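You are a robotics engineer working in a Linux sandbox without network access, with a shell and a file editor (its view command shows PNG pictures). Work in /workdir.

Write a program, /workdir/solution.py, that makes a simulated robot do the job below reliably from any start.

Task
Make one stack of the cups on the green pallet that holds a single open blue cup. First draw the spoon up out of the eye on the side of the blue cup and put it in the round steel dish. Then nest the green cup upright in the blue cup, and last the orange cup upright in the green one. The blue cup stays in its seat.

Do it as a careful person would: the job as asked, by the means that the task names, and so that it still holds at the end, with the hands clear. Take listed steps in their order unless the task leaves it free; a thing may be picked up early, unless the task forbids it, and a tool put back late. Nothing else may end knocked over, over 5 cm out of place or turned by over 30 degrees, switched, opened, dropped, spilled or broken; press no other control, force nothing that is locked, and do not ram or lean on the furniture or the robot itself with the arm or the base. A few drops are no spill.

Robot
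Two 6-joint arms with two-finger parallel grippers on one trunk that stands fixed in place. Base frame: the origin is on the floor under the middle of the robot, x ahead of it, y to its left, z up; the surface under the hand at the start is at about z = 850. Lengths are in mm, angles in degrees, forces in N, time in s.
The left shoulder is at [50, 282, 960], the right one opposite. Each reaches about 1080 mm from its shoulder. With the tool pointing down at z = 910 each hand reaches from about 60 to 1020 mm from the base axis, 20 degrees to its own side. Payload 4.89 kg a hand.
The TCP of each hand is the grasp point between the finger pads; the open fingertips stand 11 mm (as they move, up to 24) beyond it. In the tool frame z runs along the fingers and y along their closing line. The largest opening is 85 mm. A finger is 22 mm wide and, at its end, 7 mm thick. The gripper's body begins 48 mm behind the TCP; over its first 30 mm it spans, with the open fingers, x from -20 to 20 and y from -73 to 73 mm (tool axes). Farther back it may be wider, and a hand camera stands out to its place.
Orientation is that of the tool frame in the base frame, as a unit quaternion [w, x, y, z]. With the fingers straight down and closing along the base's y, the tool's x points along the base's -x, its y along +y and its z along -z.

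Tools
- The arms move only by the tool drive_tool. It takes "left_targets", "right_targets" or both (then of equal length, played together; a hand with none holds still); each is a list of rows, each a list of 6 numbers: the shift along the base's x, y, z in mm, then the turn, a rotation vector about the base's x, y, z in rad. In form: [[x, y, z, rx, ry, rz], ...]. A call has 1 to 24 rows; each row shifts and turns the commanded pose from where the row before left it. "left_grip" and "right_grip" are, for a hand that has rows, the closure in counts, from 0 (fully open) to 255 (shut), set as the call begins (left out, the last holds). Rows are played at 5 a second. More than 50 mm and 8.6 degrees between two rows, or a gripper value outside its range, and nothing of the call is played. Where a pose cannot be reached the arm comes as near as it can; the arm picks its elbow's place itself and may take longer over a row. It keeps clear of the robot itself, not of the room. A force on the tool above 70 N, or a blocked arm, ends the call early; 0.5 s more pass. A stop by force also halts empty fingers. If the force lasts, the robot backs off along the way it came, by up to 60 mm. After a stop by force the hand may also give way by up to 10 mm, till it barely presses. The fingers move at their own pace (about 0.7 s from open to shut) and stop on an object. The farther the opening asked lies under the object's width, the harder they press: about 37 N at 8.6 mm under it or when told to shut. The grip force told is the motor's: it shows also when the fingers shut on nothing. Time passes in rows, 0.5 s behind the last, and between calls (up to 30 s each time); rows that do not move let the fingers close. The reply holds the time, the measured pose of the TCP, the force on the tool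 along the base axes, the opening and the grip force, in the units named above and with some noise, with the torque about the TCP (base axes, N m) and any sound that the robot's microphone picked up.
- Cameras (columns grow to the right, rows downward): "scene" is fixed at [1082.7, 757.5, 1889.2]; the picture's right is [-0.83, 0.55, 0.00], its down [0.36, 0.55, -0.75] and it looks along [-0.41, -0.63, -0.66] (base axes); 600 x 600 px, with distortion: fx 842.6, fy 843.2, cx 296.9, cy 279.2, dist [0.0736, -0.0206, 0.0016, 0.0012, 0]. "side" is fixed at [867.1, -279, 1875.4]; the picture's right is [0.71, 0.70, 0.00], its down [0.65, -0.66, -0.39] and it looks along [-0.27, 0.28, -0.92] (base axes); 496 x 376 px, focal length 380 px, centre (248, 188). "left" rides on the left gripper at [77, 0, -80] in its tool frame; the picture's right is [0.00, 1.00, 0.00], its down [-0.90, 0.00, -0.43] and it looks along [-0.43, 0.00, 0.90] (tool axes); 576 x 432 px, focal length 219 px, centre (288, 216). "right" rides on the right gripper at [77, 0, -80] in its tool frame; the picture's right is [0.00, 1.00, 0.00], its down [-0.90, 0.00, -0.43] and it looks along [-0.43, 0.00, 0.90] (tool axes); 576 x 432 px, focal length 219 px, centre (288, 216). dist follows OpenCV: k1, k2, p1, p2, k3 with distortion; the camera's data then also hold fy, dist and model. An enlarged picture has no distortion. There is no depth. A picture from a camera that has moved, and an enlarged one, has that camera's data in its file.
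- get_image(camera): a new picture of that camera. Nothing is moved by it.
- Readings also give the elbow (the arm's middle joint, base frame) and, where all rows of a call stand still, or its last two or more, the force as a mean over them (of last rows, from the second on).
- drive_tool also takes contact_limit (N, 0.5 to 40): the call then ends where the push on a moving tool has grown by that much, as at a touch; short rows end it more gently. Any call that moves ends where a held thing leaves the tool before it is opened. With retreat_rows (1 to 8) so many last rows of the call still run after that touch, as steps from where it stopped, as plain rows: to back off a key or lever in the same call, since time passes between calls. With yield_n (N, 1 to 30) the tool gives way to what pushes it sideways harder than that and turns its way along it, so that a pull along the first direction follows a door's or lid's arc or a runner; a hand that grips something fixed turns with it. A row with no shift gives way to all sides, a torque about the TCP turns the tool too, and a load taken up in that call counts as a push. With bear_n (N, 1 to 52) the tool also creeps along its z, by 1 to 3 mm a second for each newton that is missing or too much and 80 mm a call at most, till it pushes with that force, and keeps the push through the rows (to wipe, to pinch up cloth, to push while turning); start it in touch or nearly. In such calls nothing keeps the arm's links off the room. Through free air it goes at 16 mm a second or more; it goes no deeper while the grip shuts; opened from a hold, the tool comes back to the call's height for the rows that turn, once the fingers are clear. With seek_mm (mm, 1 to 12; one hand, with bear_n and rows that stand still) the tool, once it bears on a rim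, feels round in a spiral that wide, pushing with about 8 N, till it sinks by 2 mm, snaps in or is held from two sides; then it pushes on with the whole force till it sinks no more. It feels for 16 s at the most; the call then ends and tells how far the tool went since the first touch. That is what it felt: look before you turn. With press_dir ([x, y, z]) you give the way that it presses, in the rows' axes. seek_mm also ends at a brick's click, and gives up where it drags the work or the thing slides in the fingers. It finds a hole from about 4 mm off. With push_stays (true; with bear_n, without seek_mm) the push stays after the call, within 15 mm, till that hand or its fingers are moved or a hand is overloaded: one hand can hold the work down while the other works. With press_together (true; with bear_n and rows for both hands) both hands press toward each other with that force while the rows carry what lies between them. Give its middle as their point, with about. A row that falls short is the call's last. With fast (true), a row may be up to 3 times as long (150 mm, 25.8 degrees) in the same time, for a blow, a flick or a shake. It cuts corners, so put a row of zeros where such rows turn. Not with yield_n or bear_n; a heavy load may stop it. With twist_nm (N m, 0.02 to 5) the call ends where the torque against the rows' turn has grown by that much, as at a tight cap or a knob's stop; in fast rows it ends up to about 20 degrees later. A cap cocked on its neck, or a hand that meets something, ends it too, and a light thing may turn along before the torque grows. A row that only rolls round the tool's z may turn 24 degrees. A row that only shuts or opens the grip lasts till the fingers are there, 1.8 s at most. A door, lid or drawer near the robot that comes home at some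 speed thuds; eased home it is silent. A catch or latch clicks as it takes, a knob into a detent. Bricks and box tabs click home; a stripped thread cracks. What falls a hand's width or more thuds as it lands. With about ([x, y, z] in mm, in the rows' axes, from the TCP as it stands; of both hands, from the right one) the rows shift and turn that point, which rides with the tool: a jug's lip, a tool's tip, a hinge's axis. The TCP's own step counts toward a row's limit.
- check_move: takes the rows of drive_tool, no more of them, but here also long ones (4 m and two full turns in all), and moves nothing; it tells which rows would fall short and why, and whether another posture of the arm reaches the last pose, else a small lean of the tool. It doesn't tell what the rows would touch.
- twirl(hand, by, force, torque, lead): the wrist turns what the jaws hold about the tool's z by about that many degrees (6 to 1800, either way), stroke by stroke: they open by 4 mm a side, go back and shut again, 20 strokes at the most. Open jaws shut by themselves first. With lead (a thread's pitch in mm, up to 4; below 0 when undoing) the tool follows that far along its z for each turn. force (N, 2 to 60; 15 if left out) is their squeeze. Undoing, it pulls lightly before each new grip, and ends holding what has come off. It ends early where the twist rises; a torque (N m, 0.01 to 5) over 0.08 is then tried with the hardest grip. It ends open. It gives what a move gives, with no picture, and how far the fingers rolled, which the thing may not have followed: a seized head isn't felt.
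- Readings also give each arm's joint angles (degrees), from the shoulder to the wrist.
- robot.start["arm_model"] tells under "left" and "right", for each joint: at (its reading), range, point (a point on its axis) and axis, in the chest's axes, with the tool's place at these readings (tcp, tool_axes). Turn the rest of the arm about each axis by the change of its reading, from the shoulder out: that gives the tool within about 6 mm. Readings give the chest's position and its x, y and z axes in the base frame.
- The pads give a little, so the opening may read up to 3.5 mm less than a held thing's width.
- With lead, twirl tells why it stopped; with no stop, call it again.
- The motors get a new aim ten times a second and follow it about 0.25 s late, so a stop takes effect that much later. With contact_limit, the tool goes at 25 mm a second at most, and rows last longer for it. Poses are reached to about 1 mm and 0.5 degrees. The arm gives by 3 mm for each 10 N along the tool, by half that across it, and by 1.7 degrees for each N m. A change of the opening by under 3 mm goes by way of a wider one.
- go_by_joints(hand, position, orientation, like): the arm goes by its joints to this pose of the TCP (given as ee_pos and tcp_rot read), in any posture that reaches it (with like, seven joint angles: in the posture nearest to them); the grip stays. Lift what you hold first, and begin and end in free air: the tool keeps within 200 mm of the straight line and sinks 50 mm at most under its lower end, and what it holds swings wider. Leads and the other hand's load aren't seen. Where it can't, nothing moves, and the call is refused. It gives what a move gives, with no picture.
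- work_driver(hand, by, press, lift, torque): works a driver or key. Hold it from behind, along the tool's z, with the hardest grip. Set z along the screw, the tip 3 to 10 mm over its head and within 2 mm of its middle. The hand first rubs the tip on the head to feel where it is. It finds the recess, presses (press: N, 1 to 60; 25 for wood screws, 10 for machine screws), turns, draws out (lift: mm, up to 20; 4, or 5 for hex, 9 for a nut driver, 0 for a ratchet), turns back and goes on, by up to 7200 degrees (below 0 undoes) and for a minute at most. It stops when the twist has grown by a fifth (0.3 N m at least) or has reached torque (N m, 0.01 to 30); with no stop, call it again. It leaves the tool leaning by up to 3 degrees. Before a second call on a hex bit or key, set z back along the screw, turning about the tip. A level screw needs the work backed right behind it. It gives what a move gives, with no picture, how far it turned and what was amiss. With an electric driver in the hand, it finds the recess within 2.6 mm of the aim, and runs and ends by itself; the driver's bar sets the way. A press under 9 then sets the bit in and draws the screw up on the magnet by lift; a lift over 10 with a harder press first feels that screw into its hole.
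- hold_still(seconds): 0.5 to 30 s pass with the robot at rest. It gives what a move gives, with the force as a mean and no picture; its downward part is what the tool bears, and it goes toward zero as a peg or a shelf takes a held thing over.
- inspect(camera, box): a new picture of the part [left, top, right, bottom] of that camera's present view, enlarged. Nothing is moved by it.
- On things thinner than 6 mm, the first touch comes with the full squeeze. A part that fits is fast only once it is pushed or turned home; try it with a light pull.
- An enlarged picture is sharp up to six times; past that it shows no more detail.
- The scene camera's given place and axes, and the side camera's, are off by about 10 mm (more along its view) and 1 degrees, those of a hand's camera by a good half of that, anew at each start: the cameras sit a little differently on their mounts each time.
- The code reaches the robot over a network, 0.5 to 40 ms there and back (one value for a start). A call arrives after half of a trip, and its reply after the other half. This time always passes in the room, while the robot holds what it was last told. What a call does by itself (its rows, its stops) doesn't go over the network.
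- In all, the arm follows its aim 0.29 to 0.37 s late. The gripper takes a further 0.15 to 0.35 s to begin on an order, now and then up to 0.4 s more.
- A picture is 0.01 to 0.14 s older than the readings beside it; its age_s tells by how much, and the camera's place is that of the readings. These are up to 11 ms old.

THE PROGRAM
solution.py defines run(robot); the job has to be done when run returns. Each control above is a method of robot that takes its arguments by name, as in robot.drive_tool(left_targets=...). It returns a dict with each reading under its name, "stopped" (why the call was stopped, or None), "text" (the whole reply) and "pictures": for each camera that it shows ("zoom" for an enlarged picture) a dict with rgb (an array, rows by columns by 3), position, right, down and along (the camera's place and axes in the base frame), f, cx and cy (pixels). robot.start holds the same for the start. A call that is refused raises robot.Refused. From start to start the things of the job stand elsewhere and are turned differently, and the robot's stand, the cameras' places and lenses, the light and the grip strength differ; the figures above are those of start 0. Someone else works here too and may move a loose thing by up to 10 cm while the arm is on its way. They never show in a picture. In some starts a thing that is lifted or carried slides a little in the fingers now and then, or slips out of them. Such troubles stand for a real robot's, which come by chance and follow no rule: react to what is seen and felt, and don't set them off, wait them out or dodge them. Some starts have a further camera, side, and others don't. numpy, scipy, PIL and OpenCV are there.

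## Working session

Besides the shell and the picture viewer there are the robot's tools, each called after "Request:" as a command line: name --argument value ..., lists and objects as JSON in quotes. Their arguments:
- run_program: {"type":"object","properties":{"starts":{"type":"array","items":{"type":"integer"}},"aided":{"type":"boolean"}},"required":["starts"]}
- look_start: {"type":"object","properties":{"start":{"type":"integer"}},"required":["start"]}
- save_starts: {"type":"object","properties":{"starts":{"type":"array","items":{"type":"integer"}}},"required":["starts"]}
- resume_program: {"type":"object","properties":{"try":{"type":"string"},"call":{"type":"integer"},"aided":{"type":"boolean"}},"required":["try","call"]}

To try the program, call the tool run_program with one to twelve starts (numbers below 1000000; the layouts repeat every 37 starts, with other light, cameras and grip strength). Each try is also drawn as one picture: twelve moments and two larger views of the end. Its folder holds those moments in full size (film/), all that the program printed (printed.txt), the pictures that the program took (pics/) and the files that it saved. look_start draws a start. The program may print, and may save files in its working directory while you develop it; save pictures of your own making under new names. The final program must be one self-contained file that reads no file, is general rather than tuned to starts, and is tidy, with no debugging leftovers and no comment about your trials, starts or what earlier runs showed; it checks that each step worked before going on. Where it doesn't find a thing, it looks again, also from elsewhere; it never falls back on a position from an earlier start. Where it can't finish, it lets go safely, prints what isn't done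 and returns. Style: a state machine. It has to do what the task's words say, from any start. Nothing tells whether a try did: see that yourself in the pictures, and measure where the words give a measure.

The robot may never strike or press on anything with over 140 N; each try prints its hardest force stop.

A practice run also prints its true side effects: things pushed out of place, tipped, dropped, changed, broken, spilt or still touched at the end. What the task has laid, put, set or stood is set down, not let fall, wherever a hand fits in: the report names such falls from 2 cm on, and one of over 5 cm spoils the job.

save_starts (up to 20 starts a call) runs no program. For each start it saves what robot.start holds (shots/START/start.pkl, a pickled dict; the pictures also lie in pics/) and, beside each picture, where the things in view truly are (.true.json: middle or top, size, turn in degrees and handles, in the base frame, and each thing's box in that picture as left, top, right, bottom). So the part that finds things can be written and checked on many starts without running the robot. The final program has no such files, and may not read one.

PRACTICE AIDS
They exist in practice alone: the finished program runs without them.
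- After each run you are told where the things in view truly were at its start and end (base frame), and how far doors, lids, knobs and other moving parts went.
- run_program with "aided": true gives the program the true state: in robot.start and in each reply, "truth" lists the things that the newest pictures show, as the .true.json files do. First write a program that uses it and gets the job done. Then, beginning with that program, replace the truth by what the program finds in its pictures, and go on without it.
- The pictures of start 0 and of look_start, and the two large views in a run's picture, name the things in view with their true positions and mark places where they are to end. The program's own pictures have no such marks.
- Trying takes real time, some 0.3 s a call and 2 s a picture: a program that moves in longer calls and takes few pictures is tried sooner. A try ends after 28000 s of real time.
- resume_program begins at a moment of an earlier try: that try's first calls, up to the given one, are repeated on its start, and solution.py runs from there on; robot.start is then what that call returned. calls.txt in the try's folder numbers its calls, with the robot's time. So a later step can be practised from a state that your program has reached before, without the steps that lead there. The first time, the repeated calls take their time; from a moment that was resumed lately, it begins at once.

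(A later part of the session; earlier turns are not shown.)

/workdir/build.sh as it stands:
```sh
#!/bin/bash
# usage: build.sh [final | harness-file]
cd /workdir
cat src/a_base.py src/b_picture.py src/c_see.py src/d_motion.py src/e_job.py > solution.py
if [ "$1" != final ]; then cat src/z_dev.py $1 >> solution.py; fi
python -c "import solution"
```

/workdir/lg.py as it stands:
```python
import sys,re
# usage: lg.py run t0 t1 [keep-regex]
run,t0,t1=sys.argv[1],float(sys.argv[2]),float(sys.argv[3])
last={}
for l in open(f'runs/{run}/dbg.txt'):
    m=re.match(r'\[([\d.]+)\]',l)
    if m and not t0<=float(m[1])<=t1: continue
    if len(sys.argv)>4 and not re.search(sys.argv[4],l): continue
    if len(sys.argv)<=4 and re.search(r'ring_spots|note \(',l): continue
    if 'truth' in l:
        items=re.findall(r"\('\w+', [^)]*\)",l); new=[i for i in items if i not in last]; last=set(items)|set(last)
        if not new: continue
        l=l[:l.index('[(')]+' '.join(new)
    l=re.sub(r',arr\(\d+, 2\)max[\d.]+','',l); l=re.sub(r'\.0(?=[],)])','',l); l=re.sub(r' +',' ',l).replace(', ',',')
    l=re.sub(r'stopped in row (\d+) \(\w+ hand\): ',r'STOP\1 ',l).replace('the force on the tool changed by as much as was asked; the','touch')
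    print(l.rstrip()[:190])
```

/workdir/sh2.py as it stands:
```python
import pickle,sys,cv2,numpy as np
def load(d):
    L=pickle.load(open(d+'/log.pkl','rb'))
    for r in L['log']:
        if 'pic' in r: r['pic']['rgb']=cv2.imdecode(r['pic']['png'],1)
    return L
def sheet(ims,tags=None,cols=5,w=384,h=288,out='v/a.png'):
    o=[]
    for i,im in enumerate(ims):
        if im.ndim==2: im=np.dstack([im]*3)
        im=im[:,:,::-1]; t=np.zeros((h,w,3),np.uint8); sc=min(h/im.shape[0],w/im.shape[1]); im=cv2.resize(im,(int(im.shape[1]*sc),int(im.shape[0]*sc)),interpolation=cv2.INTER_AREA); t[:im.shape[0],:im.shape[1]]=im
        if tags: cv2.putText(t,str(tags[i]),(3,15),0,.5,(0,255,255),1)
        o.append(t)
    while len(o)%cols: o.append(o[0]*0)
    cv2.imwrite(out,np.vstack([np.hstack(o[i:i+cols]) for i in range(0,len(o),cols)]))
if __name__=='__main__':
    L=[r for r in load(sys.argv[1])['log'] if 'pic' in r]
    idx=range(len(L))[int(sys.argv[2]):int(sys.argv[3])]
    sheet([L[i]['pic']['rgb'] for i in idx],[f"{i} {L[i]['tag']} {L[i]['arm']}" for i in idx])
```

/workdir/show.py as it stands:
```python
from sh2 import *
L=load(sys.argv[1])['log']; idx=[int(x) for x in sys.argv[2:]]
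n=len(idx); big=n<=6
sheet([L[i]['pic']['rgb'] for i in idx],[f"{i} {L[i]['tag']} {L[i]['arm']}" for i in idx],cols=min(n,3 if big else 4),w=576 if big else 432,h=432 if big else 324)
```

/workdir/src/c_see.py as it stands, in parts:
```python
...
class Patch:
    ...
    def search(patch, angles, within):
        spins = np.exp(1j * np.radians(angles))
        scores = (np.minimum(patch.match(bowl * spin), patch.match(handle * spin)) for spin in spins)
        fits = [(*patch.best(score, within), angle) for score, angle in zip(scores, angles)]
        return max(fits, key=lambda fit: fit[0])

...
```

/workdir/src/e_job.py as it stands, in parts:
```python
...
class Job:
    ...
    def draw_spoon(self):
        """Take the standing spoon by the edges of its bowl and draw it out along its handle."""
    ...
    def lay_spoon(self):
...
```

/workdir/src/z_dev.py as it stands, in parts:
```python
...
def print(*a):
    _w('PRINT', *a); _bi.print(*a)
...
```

Request:
run_program --starts '[348,349,350,351,352,353,354,355,359,360,361,366]' --aided true

```text
start 348: the program ran to its end; ended at 207 s after 147 calls; force stops 0; side effects: none; picture: runs/049_start348/film.png
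truly, at the start (base frame, mm): coffee spoon middle [658.0, 43.0, 942.0], turned -24.0 degrees; steel parts dish middle [347.0, -299.0, 871.0], turned 57.0 degrees; cup middle [287.0, -52.0, 898.0], turned 57.0 degrees; cup middle [666.0, 82.0, 925.0], turned -100.0 degrees; cup middle [326.0, 151.0, 898.0], turned -17.0 degrees; L-shaped puzzle piece middle [612.0, -364.0, 853.0], turned -172.0 degrees; cup pallet middle [724.0, 144.0, 875.0], turned -90.0 degrees; puzzle tile middle [648.0, -409.0, 853.0], turned -84.0 degrees
truly, at the end (base frame, mm): coffee spoon middle [347.0, -303.0, 867.0], turned 91.0 degrees; steel parts dish middle [347.0, -299.0, 871.0], turned 57.0 degrees; cup middle [675.0, 95.0, 949.0], turned 29.0 degrees; cup middle [665.0, 83.0, 925.0], turned -104.0 degrees; cup middle [670.0, 83.0, 974.0], turned -73.0 degrees
truly, parts that move: lid stopper turns from 0 (shut) to 80 (open) degrees: 0 at the start, 0 to 0 on the way, 0 at the end
Done: the spoon is in the dish and the cups are stacked.

start 349: the program ran to its end; ended at 198 s after 142 calls; force stops 0; side effects: none; picture: runs/049_start349/film.png
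truly, at the start (base frame, mm): coffee spoon middle [741.0, -7.0, 942.0], turned -24.0 degrees; steel parts dish middle [515.0, -302.0, 871.0], turned -143.0 degrees; cup middle [472.0, -3.0, 898.0], turned 165.0 degrees; cup middle [749.0, 32.0, 925.0], turned -100.0 degrees; cup middle [338.0, 173.0, 898.0], turned 158.0 degrees
truly, at the end (base frame, mm): coffee spoon middle [513.0, -307.0, 867.0], turned 91.0 degrees; steel parts dish middle [515.0, -302.0, 871.0], turned -143.0 degrees; cup middle [742.0, 44.0, 950.0], turned 161.0 degrees; cup middle [749.0, 34.0, 925.0], turned -100.0 degrees; cup middle [750.0, 50.0, 974.0], turned 95.0 degrees
truly, parts that move: lid stopper turns from 0 (shut) to 80 (open) degrees: 0 at the start, 0 to 0 on the way, 0 at the end
Done: the spoon is in the dish and the cups are stacked.

start 350: the program ran to its end; ended at 208 s after 139 calls; force stops 0; side effects: none; picture: runs/049_start350/film.png
truly, at the start (base frame, mm): coffee spoon middle [784.0, 93.0, 942.0], turned -24.0 degrees; steel parts dish middle [459.0, -274.0, 871.0], turned 13.0 degrees; cup middle [661.0, 69.0, 898.0], turned -168.0 degrees; cup middle [792.0, 132.0, 925.0], turned -100.0 degrees; cup middle [332.0, 164.0, 898.0], turned -175.0 degrees
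truly, at the end (base frame, mm): coffee spoon middle [452.0, -274.0, 867.0], turned 92.0 degrees; steel parts dish middle [459.0, -274.0, 871.0], turned 13.0 degrees; cup middle [787.0, 137.0, 949.0], turned -146.0 degrees; cup middle [792.0, 134.0, 925.0], turned -101.0 degrees; cup middle [793.0, 134.0, 972.0], turned -97.0 degrees
Done: the spoon is in the dish and the cups are stacked.

start 351: the program ran to its end; ended at 167 s after 123 calls; force stops 0; side effects: none; picture: runs/049_start351/film.png
truly, at the start (base frame, mm): coffee spoon middle [794.0, -83.0, 942.0], turned -24.0 degrees; steel parts dish middle [665.0, -340.0, 871.0], turned -47.0 degrees; cup middle [497.0, -307.0, 898.0], turned 95.0 degrees; cup middle [802.0, -44.0, 925.0], turned -100.0 degrees; cup middle [431.0, 35.0, 898.0], turned -164.0 degrees; puzzle tray middle [570.0, 420.0, 856.0], turned -88.0 degrees; lid stopper middle [479.0, 735.0, 872.0], turned to 0.0 degrees (shut 0.0, open 80.0); cup lid middle [469.0, 753.0, 860.0], turned 110.0 degrees; cup pallet middle [600.0, -655.0, 875.0], turned -90.0 degrees; L-shaped puzzle piece middle [749.0, -490.0, 853.0], turned -172.0 degrees; misprinted tile middle [703.0, 608.0, 852.0], turned -65.0 degrees; stepped puzzle piece middle [761.0, -588.0, 853.0], turned -174.0 degrees
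truly, at the end (base frame, mm): coffee spoon middle [664.0, -341.0, 867.0], turned 91.0 degrees; steel parts dish middle [665.0, -340.0, 871.0], turned -47.0 degrees; cup middle [798.0, -26.0, 950.0], turned 112.0 degrees; cup middle [800.0, -43.0, 925.0], turned -99.0 degrees; cup middle [793.0, -30.0, 974.0], turned 152.0 degrees; lid stopper middle [479.0, 735.0, 872.0], turned to 0.0 degrees (shut 0.0, open 80.0); cup lid middle [469.0, 753.0, 860.0], turned 110.0 degrees
truly, parts that move: lid stopper turns from 0 (shut) to 80 (open) degrees: 0 at the start, 0 to 0 on the way, 0 at the end
Done: the spoon is in the dish and the cups are stacked.

start 352: the program ran to its end; ended at 222 s after 165 calls; force stops 0; side effects: none; picture: runs/049_start352/film.png
truly, at the start (base frame, mm): coffee spoon middle [844.0, -137.0, 942.0], turned -24.0 degrees; steel parts dish middle [476.0, -381.0, 871.0], turned -92.0 degrees; cup middle [506.0, -162.0, 898.0], turned -49.0 degrees; cup middle [852.0, -98.0, 925.0], turned -100.0 degrees; cup middle [439.0, -3.0, 898.0], turned -43.0 degrees
truly, at the end (base frame, mm): coffee spoon middle [471.0, -382.0, 867.0], turned 92.0 degrees; steel parts dish middle [476.0, -381.0, 871.0], turned -92.0 degrees; cup middle [859.0, -95.0, 949.0], turned -38.0 degrees; cup middle [851.0, -98.0, 925.0], turned -101.0 degrees; cup middle [857.0, -97.0, 973.0], turned -58.0 degrees
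truly, parts that move: lid stopper turns from 0 (shut) to 80 (open) degrees: 0 at the start, 0 to 0 on the way, 0 at the end
nest_cup: the load has slipped out of the fingers
Done: the spoon is in the dish and the cups are stacked.

start 353: the program ran to its end; ended at 209 s after 156 calls; force stops 0; side effects: none; picture: runs/049_start353/film.png
truly, at the start (base frame, mm): coffee spoon middle [794.0, 34.0, 942.0], turned -24.0 degrees; steel parts dish middle [628.0, -149.0, 871.0], turned 101.0 degrees; cup middle [526.0, 19.0, 898.0], turned -111.0 degrees; cup middle [802.0, 73.0, 925.0], turned -100.0 degrees; cup middle [531.0, 225.0, 898.0], turned -23.0 degrees; puzzle tray middle [570.0, 470.0, 856.0], turned -88.0 degrees
truly, at the end (base frame, mm): coffee spoon middle [623.0, -149.0, 867.0], turned 89.0 degrees; steel parts dish middle [628.0, -149.0, 871.0], turned 101.0 degrees; cup middle [800.0, 75.0, 949.0], turned -120.0 degrees; cup middle [803.0, 74.0, 925.0], turned -101.0 degrees; cup middle [812.0, 78.0, 972.0], turned -30.0 degrees; cup pallet middle [600.0, -605.0, 875.0], turned -90.0 degrees
pinch_cup: the orange cup is not as it was seen
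Done: the spoon is in the dish and the cups are stacked.

start 354: the program ran to its end; ended at 196 s after 138 calls; force stops 0; side effects: none; picture: runs/049_start354/film.png
truly, at the start (base frame, mm): coffee spoon middle [778.0, -7.0, 942.0], turned -24.0 degrees; steel parts dish middle [439.0, -308.0, 871.0], turned -144.0 degrees; cup middle [381.0, 16.0, 898.0], turned -91.0 degrees; cup middle [786.0, 32.0, 925.0], turned -100.0 degrees; cup middle [610.0, 216.0, 898.0], turned 39.0 degrees
truly, at the end (base frame, mm): coffee spoon middle [437.0, -309.0, 867.0], turned 90.0 degrees; steel parts dish middle [439.0, -308.0, 871.0], turned -144.0 degrees; cup middle [786.0, 34.0, 950.0], turned -91.0 degrees; cup middle [784.0, 34.0, 925.0], turned -98.0 degrees; cup middle [793.0, 46.0, 974.0], turned 26.0 degrees; cup lid middle [519.0, 703.0, 860.0], turned 110.0 degrees
truly, parts that move: lid stopper turns from 0 (shut) to 80 (open) degrees: 0 at the start, 0 to 0 on the way, 0 at the end
Done: the spoon is in the dish and the cups are stacked.

start 355: the program ran to its end; ended at 200 s after 138 calls; force stops 0; side effects: none; picture: runs/049_start355/film.png
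truly, at the start (base frame, mm): coffee spoon middle [803.0, 43.0, 942.0], turned -24.0 degrees; steel parts dish middle [546.0, -412.0, 871.0], turned 45.0 degrees; cup middle [598.0, -39.0, 898.0], turned -12.0 degrees; cup middle [811.0, 82.0, 925.0], turned -100.0 degrees; cup middle [458.0, 157.0, 898.0], turned 79.0 degrees; puzzle tray middle [620.0, 420.0, 856.0], turned -88.0 degrees; L-shaped puzzle piece middle [757.0, -364.0, 853.0], turned -172.0 degrees
truly, at the end (base frame, mm): coffee spoon middle [546.0, -412.0, 867.0], turned 75.0 degrees; steel parts dish middle [546.0, -412.0, 871.0], turned 45.0 degrees; cup middle [818.0, 91.0, 949.0], turned -11.0 degrees; cup middle [809.0, 84.0, 925.0], turned -102.0 degrees; cup middle [812.0, 101.0, 972.0], turned 79.0 degrees; lid stopper middle [529.0, 735.0, 872.0], turned to 0.0 degrees (shut 0.0, open 80.0)
truly, parts that move: lid stopper turns from 0 (shut) to 80 (open) degrees: 0 at the start, 0 to 0 on the way, 0 at the end
Done: the spoon is in the dish and the cups are stacked.

start 359: the program ran to its end; ended at 197 s after 138 calls; force stops 0; side effects: none; picture: runs/049_start359/film.png
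truly, at the start (base frame, mm): coffee spoon middle [688.0, 93.0, 942.0], turned -24.0 degrees; steel parts dish middle [528.0, -194.0, 871.0], turned 156.0 degrees; cup middle [507.0, 74.0, 898.0], turned -87.0 degrees; cup middle [696.0, 132.0, 925.0], turned -100.0 degrees; cup middle [459.0, 452.0, 898.0], turned -58.0 degrees; puzzle tray middle [620.0, 470.0, 856.0], turned -88.0 degrees
truly, at the end (base frame, mm): coffee spoon middle [524.0, -195.0, 867.0], turned 91.0 degrees; steel parts dish middle [528.0, -194.0, 871.0], turned 156.0 degrees; cup middle [698.0, 132.0, 949.0], turned -81.0 degrees; cup middle [695.0, 132.0, 925.0], turned -101.0 degrees; cup middle [690.0, 135.0, 974.0], turned -140.0 degrees
truly, parts that move: lid stopper turns from 0 (shut) to 80 (open) degrees: 0 at the start, 0 to 0 on the way, 0 at the end; red emergency stop slides from 0 (shut) to 8 (open) mm: 0 at the start, 0 to 0 on the way, 0 at the end
Done: the spoon is in the dish and the cups are stacked.

start 360: the program ran to its end; ended at 164 s after 121 calls; force stops 0; side effects: none; picture: runs/049_start360/film.png
truly, at the start (base frame, mm): coffee spoon middle [794.0, -32.0, 942.0], turned -24.0 degrees; steel parts dish middle [501.0, -231.0, 871.0], turned -12.0 degrees; cup middle [544.0, -19.0, 898.0], turned 25.0 degrees; cup middle [802.0, 7.0, 925.0], turned -100.0 degrees; cup middle [473.0, 128.0, 898.0], turned 123.0 degrees
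truly, at the end (base frame, mm): coffee spoon middle [495.0, -231.0, 867.0], turned 90.0 degrees; steel parts dish middle [501.0, -231.0, 871.0], turned -12.0 degrees; cup middle [810.0, 19.0, 949.0], turned 12.0 degrees; cup middle [801.0, 9.0, 925.0], turned -100.0 degrees; cup middle [800.0, 26.0, 972.0], turned 105.0 degrees
Done: the spoon is in the dish and the cups are stacked.

start 361: the program ran to its end; ended at 174 s after 125 calls; force stops 0; side effects: none; picture: runs/049_start361/film.png
truly, at the start (base frame, mm): coffee spoon middle [794.0, -165.0, 942.0], turned -24.0 degrees; steel parts dish middle [598.0, -485.0, 871.0], turned -35.0 degrees; cup middle [776.0, -325.0, 898.0], turned 22.0 degrees; cup middle [802.0, -126.0, 925.0], turned -100.0 degrees; cup middle [495.0, 213.0, 898.0], turned -179.0 degrees; cup pallet middle [600.0, -705.0, 875.0], turned -90.0 degrees
truly, at the end (base frame, mm): coffee spoon middle [593.0, -485.0, 867.0], turned 77.0 degrees; steel parts dish middle [598.0, -485.0, 871.0], turned -35.0 degrees; cup middle [808.0, -111.0, 949.0], turned 35.0 degrees; cup middle [800.0, -124.0, 925.0], turned -99.0 degrees; cup middle [794.0, -111.0, 972.0], turned 147.0 degrees; cup lid middle [469.0, 704.0, 860.0], turned 110.0 degrees
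truly, parts that move: lid stopper turns from 0 (shut) to 80 (open) degrees: 0 at the start, 0 to 0 on the way, 0 at the end
Done: the spoon is in the dish and the cups are stacked.

start 366: the program ran to its end; ended at 201 s after 141 calls; force stops 0; side effects: none; picture: runs/049_start366/film.png
truly, at the start (base frame, mm): coffee spoon middle [794.0, -10.0, 942.0], turned -24.0 degrees; steel parts dish middle [422.0, -272.0, 871.0], turned 10.0 degrees; cup middle [683.0, -16.0, 898.0], turned -108.0 degrees; cup middle [802.0, 29.0, 925.0], turned -100.0 degrees; cup middle [424.0, 199.0, 898.0], turned 151.0 degrees; puzzle tray middle [570.0, 420.0, 856.0], turned -88.0 degrees
truly, at the end (base frame, mm): coffee spoon middle [418.0, -268.0, 867.0], turned 88.0 degrees; steel parts dish middle [422.0, -272.0, 871.0], turned 10.0 degrees; cup middle [804.0, 30.0, 951.0], turned -92.0 degrees; cup middle [803.0, 30.0, 925.0], turned -102.0 degrees; cup middle [797.0, 34.0, 975.0], turned -153.0 degrees
Done: the spoon is in the dish and the cups are stacked.
```

```bash
cd /workdir; python lg.py 048_start341 40 110 'STATE|go|PRINT|cof' | cut -c1-150 | sed -n '/STATE draw/,$p' | head -16;  python lg.py 048_start341 0 110 'cof' | cut -c1-100; python show.py runs/048_start341 11 12 14 15
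```

```text
[47.5] STATE draw_spoon
[51.1] go right [578,-461,1080] n 12 err [0.4,-0.8,-1.2] post [580,-10,10] w 85.0 0.0
[56.4] go right [666,-43,1018] n 21 err [0.5,-0.4,0.5] post [568,14,-65] w 43.9 0.1
[59.3] go right [670,-17,981] n 11 err [0.3,0.8,0.9] post [567,15,-63] w 43.9 0.0
[62.1] go right [671,-17,982] n 1 err [0,0,0] post [567,15,-63] w 28.4 11.6
[65.6] go right [667,-34,1070] n 14 err [-1.1,0,-0.3] post [593,14,-64] w 28.4 12.1
[65.6] truth 14 ('cof',[668,-20,1030],-88,86) ('cup',[680,34,925],-101,0)
[65.6] STATE lay_spoon
[73.1] go right [532,-412,982] n 19 err [-0.5,-0.6,-0.1] post [468,-7,-76] w 26.8 6.8
[73.1] truth 15 ('cof',[523,-440,952],75,142)
[76.6] go right [532,-412,889] n 20 err [-0.1,-0.4,31.9] post [439,-7,-75] w 24.2 0.0 STOP15 the held thing left the tool; the commanded pose is now t
[76.6] PRINT lay_spoon: the load has slipped out of the fingers
[76.6] STATE recover
[78.3] go right [532,-412,921] n 1 err [0.1,-0.1,0.2] post [439,-7,-75] w 42.6 0.1
[80.3] go right [538,-390,965] n 6 err [-0.9,-0.2,1.1] post [471,-8,-73] w 42.6 0.1
[80.3] STATE survey
[24.5] truth 6 ('cof',[673,-6,943],-97,87) ('ste',[523,-446,871],94,0) ('cup',[625,-187,898],126,0) 
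[65.6] truth 14 ('cof',[668,-20,1030],-88,86) ('cup',[680,34,925],-101,0)
[73.1] truth 15 ('cof',[523,-440,952],75,142)
[108.1] truth 22 ('cof',[534,-450,867],64,174)
```

View /workdir/v/a.png

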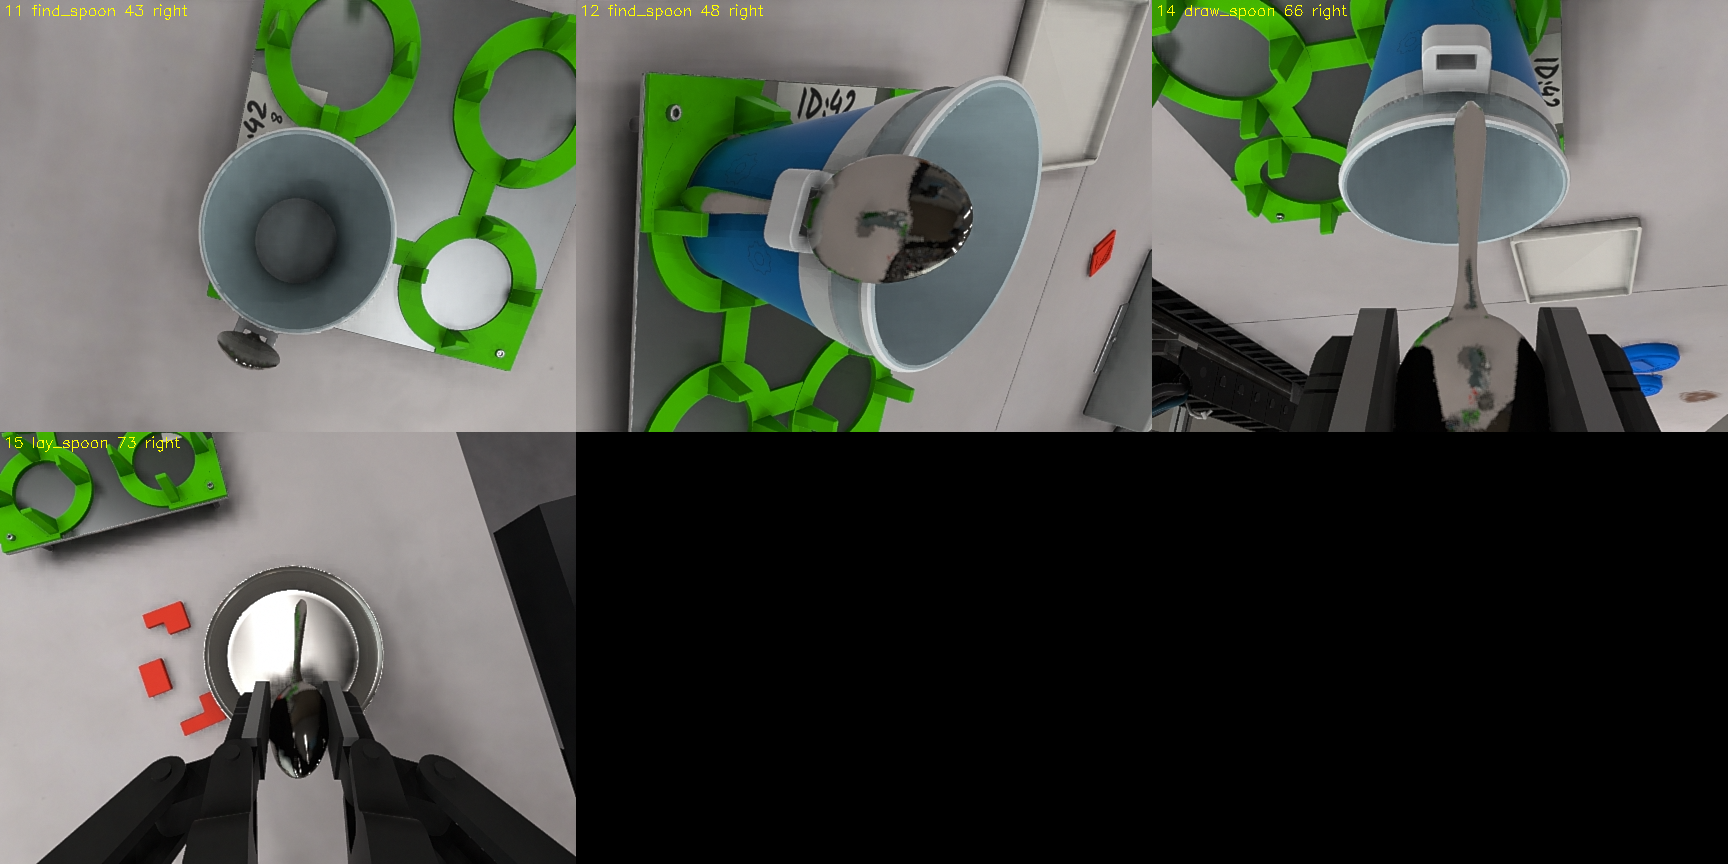

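```bash
cd /workdir && cat > t32.py <<'E'
import re,glob,numpy as np
R=[]
for f in sorted(glob.glob('runs/0[1-4]*/dbg.txt')):
    t=open(f).read()
    if 'STRESS' in t: continue
    m=re.search(r'STATE draw_spoon(.*?)STATE lay_spoon(.*?)(STATE|\Z)',t,re.S)
    if not m or 'STATE' in m[1]: continue
    g=lambda s:[(float(a),float(w),float(F),rest) for a,w,F,rest in re.findall(r'\[([\d.]+)\] +go .*? w ([\d.]+) (-?[\d.]+)(.*)',s)]
    a,b=g(m[1]),g(m[2])
    w85=a[0][1]
    a=[x for x in a if x[1]<34]; b=[x for x in b if x[1]<34]
    if len(a)<2 or not b: continue
    R.append((f[5:-8],round(w85-85.2,1),a[0][1],a[0][2],a[-1][1],[x[1] for x in b[:3]],round(b[0][0]-a[0][0],1),'slipped' in m[2]))
print(len(R))
w0=np.array([r[2]-r[1] for r in R]); F=np.array([r[3] for r in R]); d=np.array([r[2]-r[5][0] for r in R])
print('w0',np.percentile(w0,[0,5,25,50,75,95,100]),'F',np.percentile(F,[0,5,25,50,75,95,100]),'t',np.percentile([r[6] for r in R],[5,50,95]))
for lo,hi in ((0,28.6),(28.6,29),(29,29.4),(29.4,35)):
    s=(w0>=lo)&(w0<hi); print(lo,hi,s.sum(),'shrunk>0.5',(d[s]>0.5).sum(),'F',F[s].mean().round(1))
for lo,hi in ((0,11),(11,14),(14,17),(17,50)):
    s=(F>=lo)&(F<hi); print('F',lo,hi,s.sum(),'shrunk>0.5',(d[s]>0.5).sum())
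for r in R:
    if r[2]-min(r[5])>0.7: print(r)
E
python t32.py
```

```text
201
w0 [28.3 28.7 28.9 29.2 29.4 29.8 31.2] F [ 5.6  7.7  9.9 11.7 13.9 17.9 33. ] t [7.  8.2 9.4]
0 28.6 6 shrunk>0.5 1 F 12.6
28.6 29 45 shrunk>0.5 3 F 11.2
29 29.4 94 shrunk>0.5 6 F 12.1
29.4 35 56 shrunk>0.5 6 F 13.0
F 0 11 78 shrunk>0.5 5
F 11 14 73 shrunk>0.5 5
F 14 17 34 shrunk>0.5 3
F 17 50 16 shrunk>0.5 3
('011_start3', 0.0, 28.9, 10.5, 28.9, [28.7, 28.0], 8.3, False)
('011_start4', 0.0, 29.0, 17.7, 29.0, [29.0, 25.7, 25.7], 9.4, True)
('012_start10', 0.1, 29.4, 11.3, 29.4, [29.4, 25.0], 7.5, True)
('012_start12', 0.3, 29.1, 10.3, 29.1, [29.1, 25.2], 5.7, True)
('012_start13', -0.1, 28.8, 9.3, 28.8, [28.8, 25.2], 5.9, True)
('012_start14', -0.3, 29.3, 7.3, 29.3, [29.3, 24.6], 7.7, True)
('012_start15', 0.1, 29.5, 14.0, 29.5, [29.5, 25.4], 6.6, True)
('012_start17', 0.1, 29.5, 12.6, 29.5, [29.5, 25.1], 7.4, True)
('012_start6', 0.0, 29.2, 8.5, 29.2, [29.2, 25.7], 7.6, True)
('012_start8', -0.1, 29.2, 11.8, 29.2, [29.2, 25.2], 7.2, True)
('014_start15', 0.1, 29.3, 14.1, 29.3, [29.3, 25.4], 6.4, True)
('014_start17', 0.1, 29.0, 11.8, 29.0, [29.0, 25.2], 7.6, True)
('014_start6', 0.0, 28.9, 8.1, 28.9, [28.9, 25.6], 7.2, True)
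('014_start8', -0.1, 29.0, 12.0, 29.0, [29.0, 25.0], 7.0, True)
('018_start43', 0.1, 29.0, 13.3, 29.0, [29.0, 25.6], 8.5, True)
('019_start10', -0.1, 29.2, 11.8, 29.2, [29.2, 25.1], 7.3, True)
('019_start12', 0.3, 29.3, 9.4, 29.3, [29.3, 25.2], 5.2, True)
('019_start13', -0.1, 29.2, 9.7, 29.2, [29.2, 24.9], 5.3, True)
('019_start14', -0.3, 28.9, 6.5, 28.9, [28.9, 25.5], 7.5, True)
('019_start6', 0.0, 28.9, 7.9, 28.9, [28.9, 25.6], 7.6, True)
('019_start8', -0.1, 29.3, 11.6, 29.3, [29.3, 25.2], 7.0, True)
('025_start10', -0.1, 28.7, 9.0, 28.7, [28.0, 25.1], 7.6, True)
('025_start11', 0.1, 29.1, 6.9, 29.1, [25.3], 6.0, True)
('025_start14', -0.3, 29.3, 6.6, 29.3, [29.3, 24.4], 7.5, True)
('025_start18', 0.3, 29.2, 12.6, 29.2, [29.2, 25.4], 6.1, True)
('025_start19', 0.0, 29.2, 12.1, 29.2, [29.2, 25.2], 6.1, True)
('025_start40', -0.1, 29.2, 12.3, 29.2, [28.6, 24.3], 6.3, True)
('026_start128', -0.4, 29.0, 10.5, 29.0, [29.0, 25.0], 9.1, True)
('033_start188', 0.1, 29.5, 10.0, 29.5, [28.1, 27.3, 27.3], 7.8, False)
('033_start191', 0.2, 28.9, 8.8, 28.9, [28.3, 27.5, 27.5], 8.5, False)
('036_start23', 0.0, 31.2, 24.7, 30.5, [30.5, 29.2], 8.0, False)
('036_start25', 0.0, 29.1, 18.0, 29.1, [29.0, 28.3], 7.7, False)
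('036_start61', 0.1, 29.1, 15.1, 29.1, [29.1, 28.4], 7.9, False)
('036_start66', -0.3, 30.4, 13.2, 30.4, [29.5, 29.3], 8.5, False)
('037_start103', 0.0, 30.9, 13.7, 30.9, [30.9, 29.0], 8.6, False)
('037_start97', -0.1, 30.2, 16.3, 30.2, [30.2, 29.3], 8.1, False)
('037_start98', -0.2, 29.1, 12.1, 29.1, [27.5, 24.4], 7.6, True)
('040_start98', -0.2, 29.1, 33.0, 29.1, [17.9], 7.2, True)
('041_start76', 0.0, 29.3, 13.9, 29.3, [29.3, 28.5, 28.5], 8.5, False)
('045_start23', 0.0, 29.9, 21.7, 29.9, [22.7], 8.1, True)
('045_start282', 0.0, 31.2, 19.3, 31.2, [31.2, 29.9], 8.5, False)
('045_start288', -0.5, 30.4, 14.3, 30.4, [29.7, 27.8, 27.8], 8.9, False)
('045_start29', 0.2, 30.7, 10.8, 30.7, [30.7, 29.5, 29.5], 8.8, False)
('045_start32', 0.0, 30.8, 16.2, 30.8, [30.8, 29.6], 8.5, False)
('045_start36', 0.1, 29.9, 16.6, 29.9, [28.9, 28.9, 28.9], 9.2, False)
('046_start36', 0.1, 29.3, 16.7, 29.3, [29.3, 28.4, 28.4], 10.3, False)
('046_start98', -0.2, 28.8, 12.4, 28.8, [28.5, 28.0], 7.9, False)
('047_start296', -0.2, 29.3, 16.1, 29.3, [28.8, 28.4], 8.5, False)
('047_start331', 0.0, 29.4, 10.2, 29.4, [29.4, 25.5], 8.0, True)
('047_start332', 0.0, 29.3, 15.6, 29.3, [28.7, 27.7], 8.9, False)
('048_start341', -0.2, 28.4, 11.6, 28.4, [26.8, 24.2], 11.0, True)
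```

```bash
cd /workdir && ./build.sh final && rm -rf src_v5 && cp -r src src_v5 && cp solution.py final_v3.py && wc -l solution.py && awk 'length>120' solution.py; python - <<'E'
import ast,re,collections
src=open('solution.py').read(); tree=ast.parse(src)
words=collections.Counter(re.findall(r'[A-Za-z_]\w*',src))
defs=[n.name for n in ast.walk(tree) if isinstance(n,(ast.FunctionDef,ast.ClassDef))]
defs+=[t.id for n in tree.body if isinstance(n,ast.Assign) for t in n.targets if isinstance(t,ast.Name)]
defs+=[a.asname or a.name for n in tree.body if isinstance(n,(ast.Import,ast.ImportFrom)) for a in n.names]
print('used once:',[d for d in defs if words[d]<2 and words[d.upper()]<1])
for f in ast.walk(tree):
    if isinstance(f,ast.FunctionDef):
        st={n.id for n in ast.walk(f) if isinstance(n,ast.Name) and isinstance(n.ctx,ast.Store)}|{a.arg for a in f.args.args}
        ld={n.id for n in ast.walk(f) if isinstance(n,ast.Name) and isinstance(n.ctx,ast.Load)}
        if st-ld-{'_','self'}: print(f.name,st-ld-{'_','self'})
E
grep -nE 'truth|open\(|pickle|debug|trial|start [0-9]|print\(' solution.py; sed -n '/def map_room/,/def find_spoon/p' solution.py
```

```text
1450 solution.py
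used once: []
938:        print(f"Not done: {'; '.join(left)}." if left else "Done: the spoon is in the dish and the cups are stacked.")
944:            print(f"{step.__name__}: {trouble}")
    def map_room(self, close):
        table = self.room.table
        pictures = close + [Picture(self.robot.get_image(camera=name)["pictures"][name])
                            for name in ("scene", "side") if name in self.robot.start["pictures"]]
        close = close or pictures
        for name in ("blue",) * (self.seat is None) + ("dish",) + STACK_ORDER[self.nested:]:
            self.places.pop(name, None)
            self.room.remove(name)
            if name == "dish":
                spots = ring_spots(pictures, at_height(WORK_MIDDLE, table + DISH_HEIGHT), 640, DISH_RADIUS - 1.5)
            else:
                spots = cup_tops(pictures, close, name, table)
            doubts = [sum(name == thing and length(flat(spot - at)) < 80 for thing, at in self.doubted)
                      for spot in spots]
            if spots:
                self.note(name, spots[np.argmin(doubts)])
        pallets = pallet_cells(pictures, table)
        self.room.put("pallets", pallets, 15, PALLET_HEIGHT)
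        if self.seat is None and "blue" in self.places:
            far = max([self.top[0] + 150] + [cell[0] for cell in pallets if length(cell - self.top) < 260])
            self.depth_range = min(point[0] for point in self.places.values()), far
            self.room.put("rail", (far + 20 + FAR, 0, 0), FAR, 110)
            self.room.put("machines", (far + 90 + FAR, 0, 0), FAR, 600)
        self.bare = bare_cells(close, table)

    # ------------------------------------------------------------ the spoon

    def find_spoon(self):
```

Request:
run_program --starts '[370,372,374,377,380,385,393,394,395,399,402,406]'

```text
start 370: the program ran to its end; ended at 202 s after 145 calls; force stops 0; side effects: none; picture: runs/050_start370/film.png
truly, at the start (base frame, mm): coffee spoon middle [858.0, 43.0, 942.0], turned -24.0 degrees; steel parts dish middle [657.0, -259.0, 871.0], turned 36.0 degrees; cup middle [764.0, -47.0, 898.0], turned -177.0 degrees; cup middle [866.0, 82.0, 925.0], turned -100.0 degrees; cup middle [502.0, 243.0, 898.0], turned -79.0 degrees
truly, at the end (base frame, mm): coffee spoon middle [659.0, -258.0, 867.0], turned 89.0 degrees; steel parts dish middle [657.0, -259.0, 871.0], turned 36.0 degrees; cup middle [858.0, 89.0, 949.0], turned -158.0 degrees; cup middle [866.0, 84.0, 925.0], turned -91.0 degrees; cup middle [866.0, 84.0, 972.0], turned -91.0 degrees
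truly, parts that move: lid stopper turns from 0 (shut) to 80 (open) degrees: 0 at the start, 0 to 0 on the way, 0 at the end
Done: the spoon is in the dish and the cups are stacked.

start 372: the program ran to its end; ended at 196 s after 140 calls; force stops 0; side effects: none; picture: runs/050_start372/film.png
truly, at the start (base frame, mm): coffee spoon middle [894.0, -115.0, 942.0], turned -24.0 degrees; steel parts dish middle [603.0, -447.0, 871.0], turned 171.0 degrees; cup middle [483.0, -157.0, 898.0], turned 172.0 degrees; cup middle [902.0, -76.0, 925.0], turned -100.0 degrees; cup middle [444.0, -6.0, 898.0], turned -116.0 degrees
truly, at the end (base frame, mm): coffee spoon middle [600.0, -448.0, 867.0], turned 74.0 degrees; steel parts dish middle [603.0, -447.0, 871.0], turned 171.0 degrees; cup middle [895.0, -60.0, 951.0], turned 138.0 degrees; cup middle [900.0, -74.0, 925.0], turned -99.0 degrees; cup middle [896.0, -72.0, 974.0], turned -132.0 degrees
pinch_cup: the green cup is not as it was seen
Done: the spoon is in the dish and the cups are stacked.

start 374: the program ran to its end; ended at 203 s after 140 calls; force stops 0; side effects: none; picture: runs/050_start374/film.png
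truly, at the start (base frame, mm): coffee spoon middle [794.0, 31.0, 942.0], turned -24.0 degrees; steel parts dish middle [460.0, -295.0, 871.0], turned -53.0 degrees; cup middle [455.0, -20.0, 898.0], turned 75.0 degrees; cup middle [802.0, 70.0, 925.0], turned -100.0 degrees; cup middle [495.0, 180.0, 898.0], turned 146.0 degrees; L-shaped puzzle piece middle [749.0, -376.0, 853.0], turned -172.0 degrees; puzzle tray middle [570.0, 470.0, 856.0], turned -88.0 degrees
truly, at the end (base frame, mm): coffee spoon middle [458.0, -295.0, 867.0], turned 90.0 degrees; steel parts dish middle [460.0, -295.0, 871.0], turned -53.0 degrees; cup middle [807.0, 88.0, 949.0], turned 74.0 degrees; cup middle [803.0, 72.0, 925.0], turned -102.0 degrees; cup middle [803.0, 88.0, 972.0], turned 99.0 degrees; cup pallet middle [600.0, -605.0, 875.0], turned -90.0 degrees
Done: the spoon is in the dish and the cups are stacked.

start 377: the program ran to its end; ended at 195 s after 145 calls; force stops 0; side effects: none; picture: runs/050_start377/film.png
truly, at the start (base frame, mm): coffee spoon middle [844.0, -100.0, 942.0], turned -24.0 degrees; steel parts dish middle [550.0, -366.0, 871.0], turned -37.0 degrees; cup middle [617.0, -149.0, 898.0], turned 75.0 degrees; cup middle [852.0, -61.0, 925.0], turned -100.0 degrees; cup middle [396.0, -8.0, 898.0], turned 16.0 degrees
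truly, at the end (base frame, mm): coffee spoon middle [549.0, -365.0, 867.0], turned 95.0 degrees; steel parts dish middle [550.0, -366.0, 871.0], turned -37.0 degrees; cup middle [855.0, -45.0, 949.0], turned 81.0 degrees; cup middle [852.0, -61.0, 925.0], turned -99.0 degrees; cup middle [862.0, -54.0, 972.0], turned -9.0 degrees
truly, parts that move: lid stopper turns from 0 (shut) to 80 (open) degrees: 0 at the start, 0 to 0 on the way, 0 at the end
lay_spoon: the load has slipped out of the fingers
Done: the spoon is in the dish and the cups are stacked.

start 380: the program ran to its end; ended at 219 s after 146 calls; force stops 0; side effects: none; picture: runs/050_start380/film.png
truly, at the start (base frame, mm): coffee spoon middle [844.0, 75.0, 942.0], turned -24.0 degrees; steel parts dish middle [804.0, -41.0, 873.0], turned 7.0 degrees; cup middle [375.0, 105.0, 898.0], turned 81.0 degrees; cup middle [852.0, 114.0, 925.0], turned -100.0 degrees; cup middle [543.0, 190.0, 898.0], turned 47.0 degrees
truly, at the end (base frame, mm): coffee spoon middle [802.0, -42.0, 869.0], turned 134.0 degrees; steel parts dish middle [804.0, -41.0, 873.0], turned 7.0 degrees; cup middle [854.0, 131.0, 949.0], turned 95.0 degrees; cup middle [853.0, 115.0, 925.0], turned -103.0 degrees; cup middle [860.0, 129.0, 972.0], turned 48.0 degrees; lid stopper middle [528.0, 685.0, 872.0], turned to 0.0 degrees (shut 0.0, open 80.0); cup lid middle [519.0, 704.0, 860.0], turned 110.0 degrees
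truly, parts that move: lid stopper turns from 0 (shut) to 80 (open) degrees: 0 at the start, 0 to 0 on the way, 0 at the end; rail carriage slides from 0 (shut) to 300 (open) mm: 0 at the start, 0 to 0 on the way, 0 at the end
Done: the spoon is in the dish and the cups are stacked.

start 385: the program ran to its end; ended at 197 s after 139 calls; force stops 0; side effects: none; picture: runs/050_start385/film.png
truly, at the start (base frame, mm): coffee spoon middle [658.0, 43.0, 942.0], turned -24.0 degrees; steel parts dish middle [347.0, -299.0, 871.0], turned 57.0 degrees; cup middle [287.0, -52.0, 898.0], turned 57.0 degrees; cup middle [666.0, 82.0, 925.0], turned -100.0 degrees; cup middle [326.0, 151.0, 898.0], turned -17.0 degrees
truly, at the end (base frame, mm): coffee spoon middle [342.0, -300.0, 867.0], turned 92.0 degrees; steel parts dish middle [347.0, -299.0, 871.0], turned 57.0 degrees; cup middle [675.0, 95.0, 950.0], turned 27.0 degrees; cup middle [666.0, 83.0, 925.0], turned -101.0 degrees; cup middle [670.0, 83.0, 975.0], turned -74.0 degrees; lid stopper middle [478.0, 735.0, 872.0], turned to 0.0 degrees (shut 0.0, open 80.0); cup lid middle [469.0, 754.0, 860.0], turned 110.0 degrees
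truly, parts that move: lid stopper turns from 0 (shut) to 80 (open) degrees: 0 at the start, 0 to 0 on the way, 0 at the end
Done: the spoon is in the dish and the cups are stacked.

start 393: the program ran to its end; ended at 222 s after 146 calls; force stops 0; side effects: none; picture: runs/050_start393/film.png
truly, at the start (base frame, mm): coffee spoon middle [894.0, 119.0, 942.0], turned -24.0 degrees; steel parts dish middle [600.0, -125.0, 871.0], turned 142.0 degrees; cup middle [465.0, 46.0, 898.0], turned -90.0 degrees; cup middle [902.0, 158.0, 925.0], turned -100.0 degrees; cup middle [542.0, 422.0, 898.0], turned -3.0 degrees; puzzle tray middle [670.0, 420.0, 856.0], turned -88.0 degrees
truly, at the end (base frame, mm): coffee spoon middle [595.0, -125.0, 867.0], turned 92.0 degrees; steel parts dish middle [600.0, -125.0, 871.0], turned 142.0 degrees; cup middle [905.0, 160.0, 950.0], turned -74.0 degrees; cup middle [900.0, 160.0, 925.0], turned -103.0 degrees; cup middle [909.0, 163.0, 975.0], turned -37.0 degrees
truly, parts that move: rail carriage slides from 0 (shut) to 300 (open) mm: 0 at the start, 0 to 0 on the way, 0 at the end; lid stopper turns from 0 (shut) to 80 (open) degrees: 0 at the start, 0 to 0 on the way, 0 at the end; red emergency stop slides from 0 (shut) to 8 (open) mm: 0 at the start, 0 to 0 on the way, 0 at the end; lid stopper turns from 0 (shut) to 80 (open) degrees: 0 at the start, 0 to 0 on the way, 0 at the end; blue print button slides from 0 (shut) to 3 (open) mm: -0 at the start, -0 to -0 on the way, -0 at the end; main switch turns from 0 (shut) to 90 (open) degrees: 90 at the start, 90 to 90 on the way, 90 at the end; lid stopper turns from 0 (shut) to 80 (open) degrees: 0 at the start, 0 to 0 on the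 way, 0 at the end
Done: the spoon is in the dish and the cups are stacked.

start 394: the program ran to its end; ended at 206 s after 140 calls; force stops 0; side effects: none; picture: runs/050_start394/film.png
truly, at the start (base frame, mm): coffee spoon middle [894.0, -72.0, 942.0], turned -24.0 degrees; steel parts dish middle [856.0, -311.0, 871.0], turned 104.0 degrees; cup middle [636.0, -132.0, 898.0], turned -51.0 degrees; cup middle [902.0, -33.0, 925.0], turned -100.0 degrees; cup middle [824.0, 210.0, 898.0], turned -162.0 degrees
truly, at the end (base frame, mm): coffee spoon middle [851.0, -311.0, 867.0], turned 104.0 degrees; steel parts dish middle [856.0, -311.0, 871.0], turned 104.0 degrees; cup middle [908.0, -28.0, 950.0], turned -48.0 degrees; cup middle [901.0, -30.0, 925.0], turned -102.0 degrees; cup middle [894.0, -21.0, 975.0], turned 171.0 degrees
Done: the spoon is in the dish and the cups are stacked.

start 395: the program ran to its end; ended at 187 s after 130 calls; force stops 0; side effects: none; picture: runs/050_start395/film.png
truly, at the start (base frame, mm): coffee spoon middle [894.0, -59.0, 942.0], turned -24.0 degrees; steel parts dish middle [811.0, -196.0, 871.0], turned -82.0 degrees; cup middle [480.0, -104.0, 898.0], turned 133.0 degrees; cup middle [902.0, -20.0, 925.0], turned -100.0 degrees; cup middle [679.0, 120.0, 898.0], turned -59.0 degrees
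truly, at the end (base frame, mm): coffee spoon middle [814.0, -200.0, 867.0], turned 107.0 degrees; steel parts dish middle [811.0, -197.0, 871.0], turned -82.0 degrees; cup middle [899.0, -3.0, 951.0], turned 114.0 degrees; cup middle [901.0, -19.0, 925.0], turned -99.0 degrees; cup middle [903.0, -19.0, 974.0], turned -88.0 degrees
Done: the spoon is in the dish and the cups are stacked.

start 399: the program ran to its end; ended at 230 s after 158 calls; force stops 0; side effects: none; picture: runs/050_start399/film.png
truly, at the start (base frame, mm): coffee spoon middle [894.0, 123.0, 942.0], turned -24.0 degrees; steel parts dish middle [706.0, -199.0, 871.0], turned -179.0 degrees; cup middle [452.0, 19.0, 898.0], turned -6.0 degrees; cup middle [902.0, 162.0, 925.0], turned -100.0 degrees; cup middle [720.0, 216.0, 898.0], turned -127.0 degrees
truly, at the end (base frame, mm): coffee spoon middle [700.0, -198.0, 867.0], turned 90.0 degrees; steel parts dish middle [706.0, -199.0, 871.0], turned -179.0 degrees; cup middle [913.0, 174.0, 949.0], turned 16.0 degrees; cup middle [903.0, 163.0, 925.0], turned -102.0 degrees; cup middle [899.0, 165.0, 975.0], turned -131.0 degrees
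truly, parts that move: rail carriage slides from 0 (shut) to 300 (open) mm: 0 at the start, 0 to 0 on the way, 0 at the end
pinch_cup: the green cup is not as it was seen
Done: the spoon is in the dish and the cups are stacked.

start 402: the program ran to its end; ended at 208 s after 143 calls; force stops 0; side effects: none; picture: runs/050_start402/film.png
truly, at the start (base frame, mm): coffee spoon middle [879.0, 43.0, 942.0], turned -24.0 degrees; steel parts dish middle [802.0, -112.0, 871.0], turned -160.0 degrees; cup middle [660.0, 62.0, 898.0], turned -174.0 degrees; cup middle [887.0, 82.0, 925.0], turned -100.0 degrees; cup middle [533.0, 244.0, 898.0], turned 129.0 degrees; puzzle tray middle [620.0, 420.0, 856.0], turned -88.0 degrees
truly, at the end (base frame, mm): coffee spoon middle [798.0, -114.0, 867.0], turned 122.0 degrees; steel parts dish middle [802.0, -112.0, 871.0], turned -160.0 degrees; cup middle [882.0, 87.0, 949.0], turned -145.0 degrees; cup middle [888.0, 83.0, 925.0], turned -100.0 degrees; cup middle [884.0, 98.0, 972.0], turned 129.0 degrees
truly, parts that move: lid stopper turns from 0 (shut) to 80 (open) degrees: 0 at the start, 0 to 0 on the way, 0 at the end
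Done: the spoon is in the dish and the cups are stacked.

start 406: the program ran to its end; ended at 240 s after 161 calls; force stops 0; side effects: none; picture: runs/050_start406/film.png
truly, at the start (base frame, mm): coffee spoon middle [937.0, 43.0, 942.0], turned -24.0 degrees; steel parts dish middle [521.0, -189.0, 871.0], turned -152.0 degrees; cup middle [687.0, 38.0, 898.0], turned 88.0 degrees; cup middle [945.0, 82.0, 925.0], turned -100.0 degrees; cup middle [699.0, 221.0, 898.0], turned -93.0 degrees
truly, at the end (base frame, mm): coffee spoon middle [520.0, -191.0, 867.0], turned 91.0 degrees; steel parts dish middle [521.0, -189.0, 871.0], turned -152.0 degrees; cup middle [946.0, 100.0, 949.0], turned 97.0 degrees; cup middle [945.0, 84.0, 925.0], turned -102.0 degrees; cup middle [946.0, 84.0, 974.0], turned -97.0 degrees
truly, parts that move: lid stopper turns from 0 (shut) to 80 (open) degrees: 0 at the start, 0 to 0 on the way, 0 at the end; red emergency stop slides from 0 (shut) to 8 (open) mm: 0 at the start, 0 to 0 on the way, 0 at the end
pinch_cup: the orange cup is not as it was seen
Done: the spoon is in the dish and the cups are stacked.
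```

View /workdir/runs/050_start377/film.png

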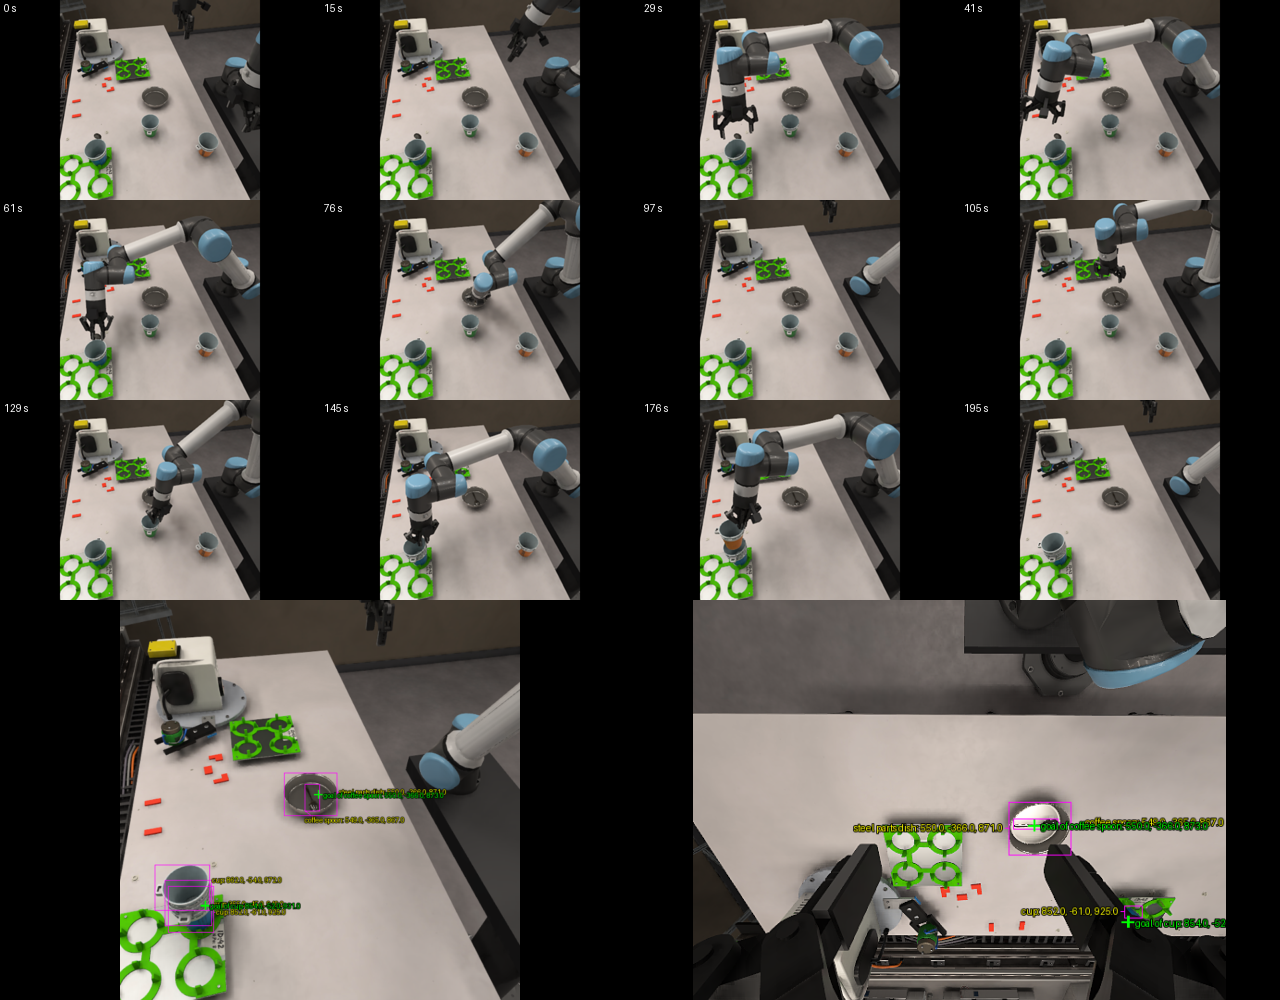

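```bash
cd /workdir; ls runs/050_start377; sed -n '48,66p' runs/050_start377/calls.txt | cut -c1-220
```

```text
calls.txt
film
film.png
pics
printed.txt
solution.py
48 64.7 s drive_tool
49 64.7 s inspect
50 65.2 s check_move
51 69.8 s drive_tool
52 69.8 s inspect
53 74.2 s drive_tool
54 76.0 s drive_tool
55 77.8 s drive_tool
56 77.9 s check_move
57 82.9 s drive_tool
58 82.9 s get_image
59 82.9 s check_move
60 86.5 s drive_tool
61 86.6 s get_image
62 86.6 s check_move
63 90.4 s drive_tool
64 90.5 s check_move
65 93.3 s drive_tool
66 93.3 s get_image
```

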